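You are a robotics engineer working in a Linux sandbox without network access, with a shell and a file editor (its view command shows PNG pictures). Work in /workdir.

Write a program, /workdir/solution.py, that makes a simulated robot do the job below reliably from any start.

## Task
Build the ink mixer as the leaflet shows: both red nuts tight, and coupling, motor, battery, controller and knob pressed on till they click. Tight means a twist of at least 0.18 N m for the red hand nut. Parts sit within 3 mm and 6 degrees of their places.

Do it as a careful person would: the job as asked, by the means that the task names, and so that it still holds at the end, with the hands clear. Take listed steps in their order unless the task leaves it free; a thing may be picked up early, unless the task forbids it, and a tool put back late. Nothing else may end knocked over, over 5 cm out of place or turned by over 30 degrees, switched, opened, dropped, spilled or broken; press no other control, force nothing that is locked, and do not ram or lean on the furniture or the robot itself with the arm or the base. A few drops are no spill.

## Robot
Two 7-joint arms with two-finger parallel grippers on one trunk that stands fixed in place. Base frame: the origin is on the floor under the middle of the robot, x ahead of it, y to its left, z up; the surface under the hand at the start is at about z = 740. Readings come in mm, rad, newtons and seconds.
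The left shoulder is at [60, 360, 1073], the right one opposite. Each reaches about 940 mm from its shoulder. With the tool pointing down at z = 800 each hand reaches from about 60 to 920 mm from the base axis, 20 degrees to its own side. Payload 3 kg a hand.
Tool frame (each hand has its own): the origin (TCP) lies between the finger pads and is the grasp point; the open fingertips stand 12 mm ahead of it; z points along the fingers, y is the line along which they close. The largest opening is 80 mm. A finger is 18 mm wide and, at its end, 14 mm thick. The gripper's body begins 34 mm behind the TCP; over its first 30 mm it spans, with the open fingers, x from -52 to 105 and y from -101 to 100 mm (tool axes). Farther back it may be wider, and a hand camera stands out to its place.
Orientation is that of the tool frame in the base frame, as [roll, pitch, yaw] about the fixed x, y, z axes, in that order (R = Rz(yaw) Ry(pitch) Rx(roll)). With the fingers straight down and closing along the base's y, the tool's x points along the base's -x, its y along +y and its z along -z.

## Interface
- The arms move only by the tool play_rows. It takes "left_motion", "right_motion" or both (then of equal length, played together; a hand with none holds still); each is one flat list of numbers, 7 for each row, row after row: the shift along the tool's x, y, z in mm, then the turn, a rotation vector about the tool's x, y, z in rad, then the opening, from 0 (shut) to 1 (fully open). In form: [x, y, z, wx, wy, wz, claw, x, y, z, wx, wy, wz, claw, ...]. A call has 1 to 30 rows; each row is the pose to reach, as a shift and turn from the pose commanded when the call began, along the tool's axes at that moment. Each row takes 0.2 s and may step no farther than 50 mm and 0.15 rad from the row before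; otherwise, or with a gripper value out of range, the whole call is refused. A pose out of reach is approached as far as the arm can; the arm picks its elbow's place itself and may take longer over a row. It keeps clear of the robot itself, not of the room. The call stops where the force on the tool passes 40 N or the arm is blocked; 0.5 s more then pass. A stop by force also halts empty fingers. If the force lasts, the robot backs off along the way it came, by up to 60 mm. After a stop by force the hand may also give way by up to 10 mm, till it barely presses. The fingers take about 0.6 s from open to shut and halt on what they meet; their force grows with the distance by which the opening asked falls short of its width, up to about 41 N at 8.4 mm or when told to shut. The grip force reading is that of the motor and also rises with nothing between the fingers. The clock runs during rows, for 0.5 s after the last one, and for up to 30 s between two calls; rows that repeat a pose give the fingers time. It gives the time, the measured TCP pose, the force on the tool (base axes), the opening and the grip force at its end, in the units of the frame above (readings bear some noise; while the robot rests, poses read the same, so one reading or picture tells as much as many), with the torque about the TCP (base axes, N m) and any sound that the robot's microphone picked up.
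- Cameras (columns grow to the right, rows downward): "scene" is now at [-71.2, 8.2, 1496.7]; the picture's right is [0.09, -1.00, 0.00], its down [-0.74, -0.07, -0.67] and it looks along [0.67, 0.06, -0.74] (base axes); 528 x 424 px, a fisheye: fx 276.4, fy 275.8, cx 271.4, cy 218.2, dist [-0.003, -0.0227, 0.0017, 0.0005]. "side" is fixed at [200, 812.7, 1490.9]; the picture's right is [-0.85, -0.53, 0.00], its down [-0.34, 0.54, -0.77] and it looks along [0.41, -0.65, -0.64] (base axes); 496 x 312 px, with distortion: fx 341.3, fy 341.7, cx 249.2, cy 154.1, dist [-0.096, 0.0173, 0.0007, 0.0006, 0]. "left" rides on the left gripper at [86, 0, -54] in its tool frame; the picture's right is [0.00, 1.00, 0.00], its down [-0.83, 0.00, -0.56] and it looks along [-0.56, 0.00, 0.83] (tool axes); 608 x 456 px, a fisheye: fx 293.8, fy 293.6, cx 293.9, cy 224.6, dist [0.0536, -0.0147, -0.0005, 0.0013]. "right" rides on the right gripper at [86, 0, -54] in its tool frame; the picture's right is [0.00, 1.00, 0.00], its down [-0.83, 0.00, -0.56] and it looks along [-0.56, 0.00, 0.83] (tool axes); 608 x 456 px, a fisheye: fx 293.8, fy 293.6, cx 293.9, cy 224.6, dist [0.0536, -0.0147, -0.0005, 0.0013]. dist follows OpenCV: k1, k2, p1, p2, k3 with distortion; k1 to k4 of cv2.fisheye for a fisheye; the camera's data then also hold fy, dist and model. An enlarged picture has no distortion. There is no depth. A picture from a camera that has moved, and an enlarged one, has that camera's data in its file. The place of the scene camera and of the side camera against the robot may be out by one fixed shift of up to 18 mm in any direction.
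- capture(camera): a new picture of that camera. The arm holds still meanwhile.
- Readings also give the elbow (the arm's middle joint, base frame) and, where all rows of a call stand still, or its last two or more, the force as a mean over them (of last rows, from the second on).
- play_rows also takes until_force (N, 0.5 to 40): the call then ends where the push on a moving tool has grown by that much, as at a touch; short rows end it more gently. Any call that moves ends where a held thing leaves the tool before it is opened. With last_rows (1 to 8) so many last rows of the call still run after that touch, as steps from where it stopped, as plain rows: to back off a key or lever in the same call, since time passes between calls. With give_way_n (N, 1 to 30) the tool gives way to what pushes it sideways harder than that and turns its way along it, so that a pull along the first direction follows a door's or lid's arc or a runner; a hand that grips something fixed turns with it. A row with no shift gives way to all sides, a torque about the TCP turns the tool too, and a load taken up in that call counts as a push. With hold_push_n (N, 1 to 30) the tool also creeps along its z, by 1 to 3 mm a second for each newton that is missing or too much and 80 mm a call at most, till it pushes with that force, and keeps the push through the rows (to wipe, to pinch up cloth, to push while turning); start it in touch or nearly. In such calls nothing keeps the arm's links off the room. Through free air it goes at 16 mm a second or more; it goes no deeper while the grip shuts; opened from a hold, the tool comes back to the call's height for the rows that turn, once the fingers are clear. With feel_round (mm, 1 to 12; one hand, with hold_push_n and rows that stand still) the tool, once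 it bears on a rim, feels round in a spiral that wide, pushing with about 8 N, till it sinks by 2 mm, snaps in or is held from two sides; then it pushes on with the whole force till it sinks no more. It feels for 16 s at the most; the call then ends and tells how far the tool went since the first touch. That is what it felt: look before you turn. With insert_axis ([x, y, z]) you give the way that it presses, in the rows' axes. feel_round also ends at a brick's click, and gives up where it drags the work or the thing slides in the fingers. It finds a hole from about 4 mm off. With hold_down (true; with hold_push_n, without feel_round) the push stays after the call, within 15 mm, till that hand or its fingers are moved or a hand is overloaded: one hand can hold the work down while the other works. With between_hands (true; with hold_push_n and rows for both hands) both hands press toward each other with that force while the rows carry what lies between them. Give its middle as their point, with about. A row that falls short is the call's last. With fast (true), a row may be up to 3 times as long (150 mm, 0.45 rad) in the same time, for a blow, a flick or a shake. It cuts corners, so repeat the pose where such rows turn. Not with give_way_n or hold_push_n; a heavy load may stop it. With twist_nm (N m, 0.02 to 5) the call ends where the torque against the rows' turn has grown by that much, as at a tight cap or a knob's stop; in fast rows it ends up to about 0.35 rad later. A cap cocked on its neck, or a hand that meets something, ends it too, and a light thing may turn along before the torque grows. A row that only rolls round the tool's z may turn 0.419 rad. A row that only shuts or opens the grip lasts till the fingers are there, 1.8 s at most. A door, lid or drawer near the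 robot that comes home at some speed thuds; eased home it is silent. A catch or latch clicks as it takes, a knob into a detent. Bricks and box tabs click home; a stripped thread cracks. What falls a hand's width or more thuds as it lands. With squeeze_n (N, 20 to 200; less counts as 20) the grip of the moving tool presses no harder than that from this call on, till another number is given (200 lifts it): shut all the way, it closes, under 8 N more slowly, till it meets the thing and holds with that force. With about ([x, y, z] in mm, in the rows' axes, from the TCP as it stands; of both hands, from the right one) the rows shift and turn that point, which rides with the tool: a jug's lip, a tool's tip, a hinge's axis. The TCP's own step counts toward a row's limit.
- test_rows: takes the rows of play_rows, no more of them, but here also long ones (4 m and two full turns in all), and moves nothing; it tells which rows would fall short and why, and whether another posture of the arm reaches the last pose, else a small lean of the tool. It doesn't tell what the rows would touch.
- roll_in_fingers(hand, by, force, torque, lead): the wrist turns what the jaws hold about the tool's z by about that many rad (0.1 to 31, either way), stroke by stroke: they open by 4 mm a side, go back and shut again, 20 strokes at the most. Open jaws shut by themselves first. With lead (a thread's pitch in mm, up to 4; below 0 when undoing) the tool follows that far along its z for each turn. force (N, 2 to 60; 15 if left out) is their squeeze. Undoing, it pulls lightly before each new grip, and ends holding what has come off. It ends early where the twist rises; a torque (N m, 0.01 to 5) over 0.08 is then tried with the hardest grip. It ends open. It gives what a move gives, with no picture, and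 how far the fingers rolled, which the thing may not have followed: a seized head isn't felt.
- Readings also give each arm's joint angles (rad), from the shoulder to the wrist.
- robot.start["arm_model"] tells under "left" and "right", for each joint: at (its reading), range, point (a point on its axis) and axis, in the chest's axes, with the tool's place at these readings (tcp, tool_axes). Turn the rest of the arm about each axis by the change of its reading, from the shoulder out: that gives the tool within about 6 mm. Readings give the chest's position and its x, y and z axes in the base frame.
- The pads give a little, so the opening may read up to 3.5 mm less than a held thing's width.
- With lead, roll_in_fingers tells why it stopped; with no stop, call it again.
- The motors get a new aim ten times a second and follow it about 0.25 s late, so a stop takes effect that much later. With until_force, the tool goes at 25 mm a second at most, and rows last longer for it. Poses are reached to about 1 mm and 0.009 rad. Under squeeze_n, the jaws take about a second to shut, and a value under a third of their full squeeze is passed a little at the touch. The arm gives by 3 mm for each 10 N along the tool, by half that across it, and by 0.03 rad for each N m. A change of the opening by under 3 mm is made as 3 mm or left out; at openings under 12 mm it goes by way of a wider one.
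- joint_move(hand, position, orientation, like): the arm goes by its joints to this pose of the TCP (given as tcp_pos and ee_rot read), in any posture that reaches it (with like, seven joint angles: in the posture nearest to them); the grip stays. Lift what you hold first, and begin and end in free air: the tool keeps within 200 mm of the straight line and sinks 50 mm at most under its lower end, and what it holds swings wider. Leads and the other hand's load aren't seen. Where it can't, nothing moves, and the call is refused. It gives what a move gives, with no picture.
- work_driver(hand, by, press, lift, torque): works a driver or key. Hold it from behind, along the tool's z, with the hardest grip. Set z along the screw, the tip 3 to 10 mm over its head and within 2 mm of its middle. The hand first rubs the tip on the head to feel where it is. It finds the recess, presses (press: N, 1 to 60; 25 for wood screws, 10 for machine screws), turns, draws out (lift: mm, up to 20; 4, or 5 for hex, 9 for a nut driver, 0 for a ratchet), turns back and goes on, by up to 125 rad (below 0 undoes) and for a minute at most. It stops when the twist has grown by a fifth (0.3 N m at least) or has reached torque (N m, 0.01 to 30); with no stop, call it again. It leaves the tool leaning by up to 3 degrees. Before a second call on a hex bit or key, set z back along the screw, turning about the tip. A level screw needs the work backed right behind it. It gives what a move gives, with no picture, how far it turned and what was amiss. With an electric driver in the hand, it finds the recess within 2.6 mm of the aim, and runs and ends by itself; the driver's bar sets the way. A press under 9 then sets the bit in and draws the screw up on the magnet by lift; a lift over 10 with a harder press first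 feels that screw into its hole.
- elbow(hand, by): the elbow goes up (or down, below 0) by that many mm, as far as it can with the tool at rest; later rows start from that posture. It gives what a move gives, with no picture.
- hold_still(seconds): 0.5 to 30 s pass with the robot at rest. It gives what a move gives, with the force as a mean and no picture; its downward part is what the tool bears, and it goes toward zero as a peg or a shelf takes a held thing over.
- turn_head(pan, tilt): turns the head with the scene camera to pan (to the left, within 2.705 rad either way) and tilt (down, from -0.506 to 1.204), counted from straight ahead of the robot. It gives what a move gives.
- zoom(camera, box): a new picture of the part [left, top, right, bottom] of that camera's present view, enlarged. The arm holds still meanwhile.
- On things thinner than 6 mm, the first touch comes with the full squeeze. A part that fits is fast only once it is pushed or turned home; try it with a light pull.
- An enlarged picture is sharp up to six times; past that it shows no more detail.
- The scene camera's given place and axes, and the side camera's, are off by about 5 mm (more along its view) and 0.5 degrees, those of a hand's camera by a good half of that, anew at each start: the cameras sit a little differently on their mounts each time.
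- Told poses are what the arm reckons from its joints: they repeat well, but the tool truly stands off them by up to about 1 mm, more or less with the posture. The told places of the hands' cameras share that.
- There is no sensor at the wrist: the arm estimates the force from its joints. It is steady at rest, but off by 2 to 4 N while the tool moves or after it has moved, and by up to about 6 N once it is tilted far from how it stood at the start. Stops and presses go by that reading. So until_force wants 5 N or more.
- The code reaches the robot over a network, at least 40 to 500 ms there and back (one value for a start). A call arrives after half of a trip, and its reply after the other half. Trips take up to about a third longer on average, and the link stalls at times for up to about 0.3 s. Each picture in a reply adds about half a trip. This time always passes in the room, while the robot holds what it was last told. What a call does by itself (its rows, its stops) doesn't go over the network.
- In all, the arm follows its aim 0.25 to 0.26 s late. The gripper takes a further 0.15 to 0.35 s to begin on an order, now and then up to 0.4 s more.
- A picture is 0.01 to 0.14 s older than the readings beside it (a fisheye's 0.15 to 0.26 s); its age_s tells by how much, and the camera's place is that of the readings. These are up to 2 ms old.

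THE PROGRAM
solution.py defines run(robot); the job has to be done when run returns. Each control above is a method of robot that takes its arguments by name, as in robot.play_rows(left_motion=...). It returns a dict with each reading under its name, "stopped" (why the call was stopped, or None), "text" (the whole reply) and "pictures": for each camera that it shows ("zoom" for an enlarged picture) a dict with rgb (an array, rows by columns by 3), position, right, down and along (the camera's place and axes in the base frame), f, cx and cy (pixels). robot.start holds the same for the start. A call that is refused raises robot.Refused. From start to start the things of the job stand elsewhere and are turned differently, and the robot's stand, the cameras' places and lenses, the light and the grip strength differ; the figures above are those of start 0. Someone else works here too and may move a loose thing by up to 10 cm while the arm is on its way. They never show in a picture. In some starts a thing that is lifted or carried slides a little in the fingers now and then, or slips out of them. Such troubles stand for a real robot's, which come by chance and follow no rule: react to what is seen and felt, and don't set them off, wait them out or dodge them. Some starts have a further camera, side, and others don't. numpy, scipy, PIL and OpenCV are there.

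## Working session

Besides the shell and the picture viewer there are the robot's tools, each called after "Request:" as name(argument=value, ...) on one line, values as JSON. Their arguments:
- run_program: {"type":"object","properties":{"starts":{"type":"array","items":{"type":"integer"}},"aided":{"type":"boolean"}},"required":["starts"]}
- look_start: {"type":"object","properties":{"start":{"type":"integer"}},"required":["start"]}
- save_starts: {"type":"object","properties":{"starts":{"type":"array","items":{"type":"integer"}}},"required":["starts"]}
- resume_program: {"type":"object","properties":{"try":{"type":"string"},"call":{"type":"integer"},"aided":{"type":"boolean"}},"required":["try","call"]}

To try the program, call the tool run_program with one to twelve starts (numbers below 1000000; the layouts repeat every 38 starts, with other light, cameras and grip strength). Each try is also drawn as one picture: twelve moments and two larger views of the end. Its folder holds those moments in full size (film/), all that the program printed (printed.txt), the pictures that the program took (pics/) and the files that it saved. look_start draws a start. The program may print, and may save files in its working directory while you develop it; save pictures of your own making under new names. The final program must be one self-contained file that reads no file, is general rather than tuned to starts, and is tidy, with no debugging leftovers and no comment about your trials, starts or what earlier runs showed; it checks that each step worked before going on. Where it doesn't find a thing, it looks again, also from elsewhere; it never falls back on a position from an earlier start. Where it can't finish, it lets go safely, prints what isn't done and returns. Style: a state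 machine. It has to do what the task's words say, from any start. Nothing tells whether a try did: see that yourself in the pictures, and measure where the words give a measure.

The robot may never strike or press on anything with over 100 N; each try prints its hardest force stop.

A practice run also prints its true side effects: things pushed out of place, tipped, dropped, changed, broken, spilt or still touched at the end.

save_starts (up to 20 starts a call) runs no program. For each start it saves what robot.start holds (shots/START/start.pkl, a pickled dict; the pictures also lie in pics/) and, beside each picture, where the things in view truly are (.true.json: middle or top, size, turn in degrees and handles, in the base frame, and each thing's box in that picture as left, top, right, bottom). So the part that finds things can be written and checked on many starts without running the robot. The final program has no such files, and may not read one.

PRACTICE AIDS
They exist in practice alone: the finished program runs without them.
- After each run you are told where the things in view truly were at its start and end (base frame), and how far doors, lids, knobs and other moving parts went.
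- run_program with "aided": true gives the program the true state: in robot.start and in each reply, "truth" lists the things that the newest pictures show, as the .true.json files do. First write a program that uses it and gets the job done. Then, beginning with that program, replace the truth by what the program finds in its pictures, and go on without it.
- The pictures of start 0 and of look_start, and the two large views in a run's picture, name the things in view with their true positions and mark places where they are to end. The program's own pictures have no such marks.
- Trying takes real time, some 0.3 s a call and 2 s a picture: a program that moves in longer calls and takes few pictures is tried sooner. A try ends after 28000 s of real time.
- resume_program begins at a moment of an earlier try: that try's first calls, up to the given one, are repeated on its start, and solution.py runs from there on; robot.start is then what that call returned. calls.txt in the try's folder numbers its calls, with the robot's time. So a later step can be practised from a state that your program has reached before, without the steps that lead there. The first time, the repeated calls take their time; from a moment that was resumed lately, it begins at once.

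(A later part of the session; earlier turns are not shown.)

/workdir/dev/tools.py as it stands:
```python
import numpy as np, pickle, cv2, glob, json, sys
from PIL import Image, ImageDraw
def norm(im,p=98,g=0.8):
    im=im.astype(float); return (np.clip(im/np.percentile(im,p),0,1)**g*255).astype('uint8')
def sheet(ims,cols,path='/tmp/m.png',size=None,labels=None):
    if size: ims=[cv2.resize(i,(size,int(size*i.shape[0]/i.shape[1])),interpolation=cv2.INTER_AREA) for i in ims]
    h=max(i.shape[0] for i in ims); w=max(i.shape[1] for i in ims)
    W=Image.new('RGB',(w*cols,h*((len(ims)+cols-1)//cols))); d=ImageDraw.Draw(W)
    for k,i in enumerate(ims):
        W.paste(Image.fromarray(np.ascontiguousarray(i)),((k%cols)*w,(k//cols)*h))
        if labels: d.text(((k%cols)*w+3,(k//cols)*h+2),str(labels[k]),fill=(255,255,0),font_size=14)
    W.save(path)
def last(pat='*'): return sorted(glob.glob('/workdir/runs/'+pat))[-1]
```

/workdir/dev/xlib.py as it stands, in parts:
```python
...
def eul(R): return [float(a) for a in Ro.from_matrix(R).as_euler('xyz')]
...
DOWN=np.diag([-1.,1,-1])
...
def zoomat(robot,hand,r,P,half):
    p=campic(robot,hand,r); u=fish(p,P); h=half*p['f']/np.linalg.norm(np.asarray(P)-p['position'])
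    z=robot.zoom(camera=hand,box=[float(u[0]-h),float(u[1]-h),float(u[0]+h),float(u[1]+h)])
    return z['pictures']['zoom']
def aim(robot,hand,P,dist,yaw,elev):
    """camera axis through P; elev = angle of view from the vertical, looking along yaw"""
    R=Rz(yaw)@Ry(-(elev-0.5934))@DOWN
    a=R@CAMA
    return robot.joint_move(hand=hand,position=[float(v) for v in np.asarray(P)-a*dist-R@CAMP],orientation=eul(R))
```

View /tmp/m.png

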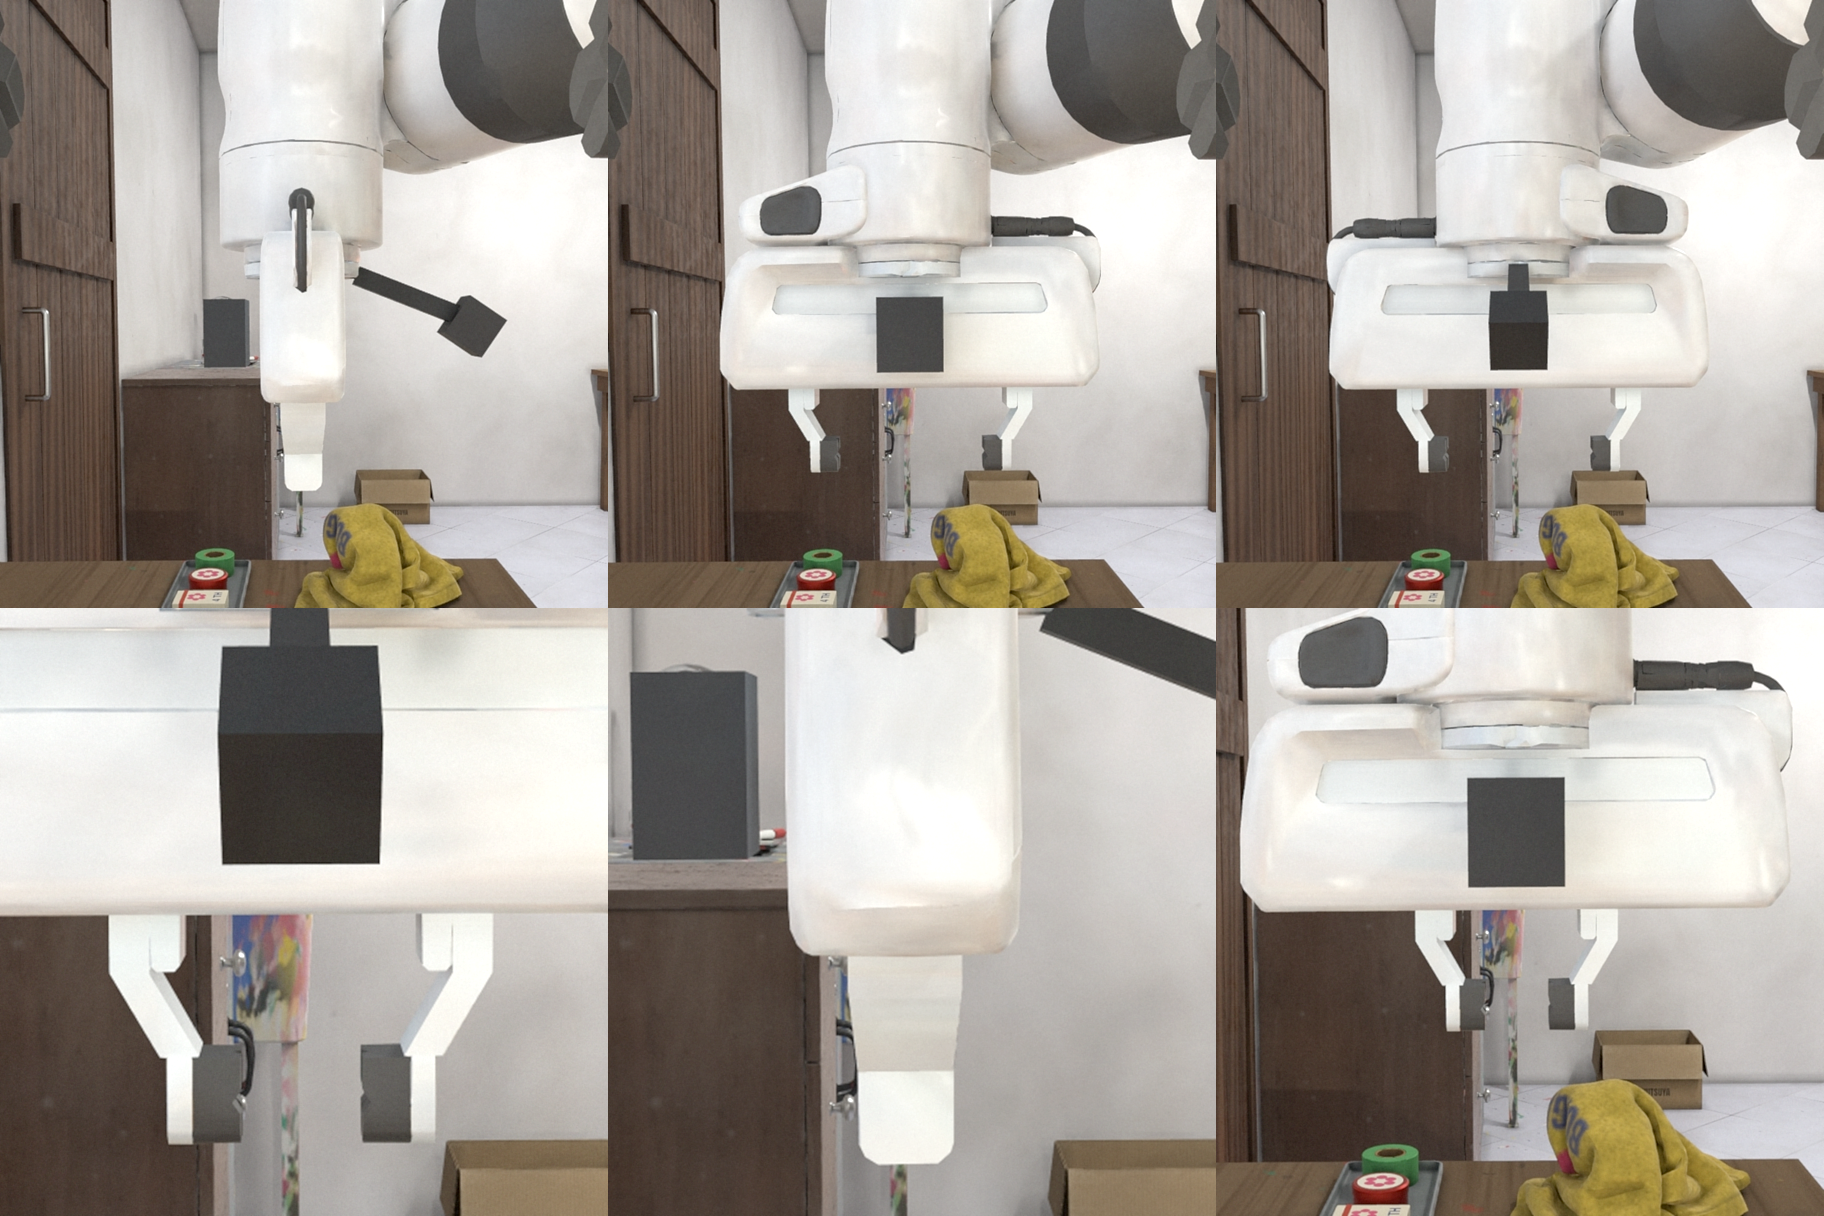

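```bash
cd /workdir; cat > dev/x2.py <<'E'
def run(robot):
    out=[]
    T=robot.start['truth']
    T=T['things'] if isinstance(T,dict) else T
    for hand,sg in (('left',1),('right',-1)):
        other='right' if hand=='left' else 'left'
        robot.joint_move(hand=other,position=[400,-sg*450,1100],orientation=eul(DOWN))
        P=np.array([560,sg*180,740.])
        for yaw,elev,d in ((0,.593,260),(1.2,.593,260),(-1.2,.593,260),(0,.1,260),(0,.95,300),(sg*2.3,.593,260),(0,.593,380)):
            try: r=aim(robot,hand,P,d,yaw,elev)
            except robot.Refused as e: print(e); continue
            out.append((hand,'cal',zoomat(robot,hand,r,P,d*.55),r))
        for t in T:
            if 'board' in t['name'] or 'leaf' in t['name']: continue
            if (t['centre'][1]>50)!=(hand=='left'): continue
            P=np.array(t['centre']); half=max(max(t['size'])*0.66,22)
            for yaw,elev,d in ((0,.05,250),(-0.9,.62,230),(0.9,.62,230),(0.2*sg,1.05,300)):
                if half>80: d+=60
                try: r=aim(robot,hand,P,d,yaw,elev)
                except robot.Refused as e: print(t['name'],e); continue
                out.append((hand,t,zoomat(robot,hand,r,P,half),r))
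    pickle.dump(out,open('out.pkl','wb'))
E
cat dev/xlib.py dev/x2.py > solution.py
```

```text
(no output)
```

Request:
run_program(starts=[0], aided=true)

```text
start 0: the program ran to its end; ended at 252 s after 144 calls; force stops 0; side effects: im motor on the floor; picture: runs/006_start0/film.png
truly, at the start (base frame, mm): mixer stand middle [709.0, 102.0, 801.0], turned -167.0 degrees; mixing beaker middle [799.0, 522.0, 783.0], turned 94.0 degrees; stirring paddle middle [684.0, 415.0, 806.0], turned -123.0 degrees; splash lid middle [867.0, 407.0, 756.0], turned 59.0 degrees; spacer tube middle [625.0, 567.0, 792.0], turned -34.0 degrees; spacer tube middle [676.0, 553.0, 792.0], turned -61.0 degrees; mixer bridge middle [805.0, -150.0, 756.0], turned -90.0 degrees; shaft bush middle [750.0, 426.0, 756.0], turned 81.0 degrees; red hand nut middle [564.0, -79.0, 757.0], turned 150.0 degrees; red hand nut middle [591.0, -243.0, 757.0], turned 105.0 degrees; drive coupling middle [578.0, 416.0, 757.0], turned 74.0 degrees; mixer motor middle [614.0, 288.0, 772.0], turned 84.0 degrees; battery pack middle [680.0, -69.0, 763.0], turned -170.0 degrees; speed controller middle [665.0, -123.0, 763.0], turned -176.0 degrees; speed knob middle [468.0, -173.0, 749.0], turned 24.0 degrees; mixer parts board middle [730.0, -175.0, 744.0], turned -90.0 degrees
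truly, at the end (base frame, mm): mixer stand middle [709.0, 102.0, 801.0], turned -167.0 degrees; mixing beaker middle [799.0, 522.0, 783.0], turned 94.0 degrees; stirring paddle middle [744.0, 386.0, 761.0], turned -106.0 degrees; splash lid middle [867.0, 407.0, 756.0], turned 59.0 degrees; spacer tube middle [625.0, 567.0, 792.0], turned -34.0 degrees; spacer tube middle [676.0, 553.0, 792.0], turned -61.0 degrees; mixer bridge middle [805.0, -150.0, 756.0], turned -90.0 degrees; shaft bush middle [750.0, 426.0, 756.0], turned 81.0 degrees; red hand nut middle [564.0, -79.0, 757.0], turned 150.0 degrees; red hand nut middle [591.0, -243.0, 757.0], turned 105.0 degrees; drive coupling middle [578.0, 416.0, 757.0], turned 74.0 degrees; mixer motor middle [507.0, -147.0, 23.0], turned 170.0 degrees; battery pack middle [680.0, -69.0, 763.0], turned -170.0 degrees; speed controller middle [665.0, -123.0, 763.0], turned -176.0 degrees; speed knob middle [468.0, -173.0, 749.0], turned 24.0 degrees; mixer parts board middle [730.0, -175.0, 744.0], turned -90.0 degrees
mixer stand it found no way there; nothing moved
mixing beaker it found no way there; nothing moved
splash lid it found no way there; nothing moved
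shaft bush it found no way there; nothing moved
mixer bridge it found no way there; nothing moved
battery pack it found no way there; nothing moved
```

```bash
cd /workdir; python3 - <<'E'
import sys; sys.path.insert(0,'dev')
from tools import *
o=pickle.load(open(last()+'/out.pkl','rb'))
print(len(o),[(i,t if t=='cal' else t['name']) for i,(h,t,p,r) in enumerate(o)][::2])
o=[x for x in o if x[1]!='cal']
for k in range(0,len(o),12):
    sheet([norm(p['rgb'][::-1,::-1],99.5,.75) for h,t,p,r in o[k:k+12]],4,f'/tmp/m{k//12}.png',size=480)
E
```

```text
68 [(0, 'cal'), (2, 'cal'), (4, 'cal'), (6, 'cal'), (8, 'mixer stand'), (10, 'mixing beaker'), (12, 'mixing beaker'), (14, 'stirring paddle'), (16, 'stirring paddle'), (18, 'splash lid'), (20, 'spacer tube'), (22, 'spacer tube'), (24, 'spacer tube'), (26, 'spacer tube'), (28, 'shaft bush'), (30, 'shaft bush'), (32, 'drive coupling'), (34, 'drive coupling'), (36, 'mixer motor'), (38, 'mixer motor'), (40, 'cal'), (42, 'cal'), (44, 'cal'), (46, 'mixer bridge'), (48, 'mixer bridge'), (50, 'red hand nut'), (52, 'red hand nut'), (54, 'red hand nut'), (56, 'red hand nut'), (58, 'battery pack'), (60, 'speed controller'), (62, 'speed controller'), (64, 'speed knob'), (66, 'speed knob')]
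```

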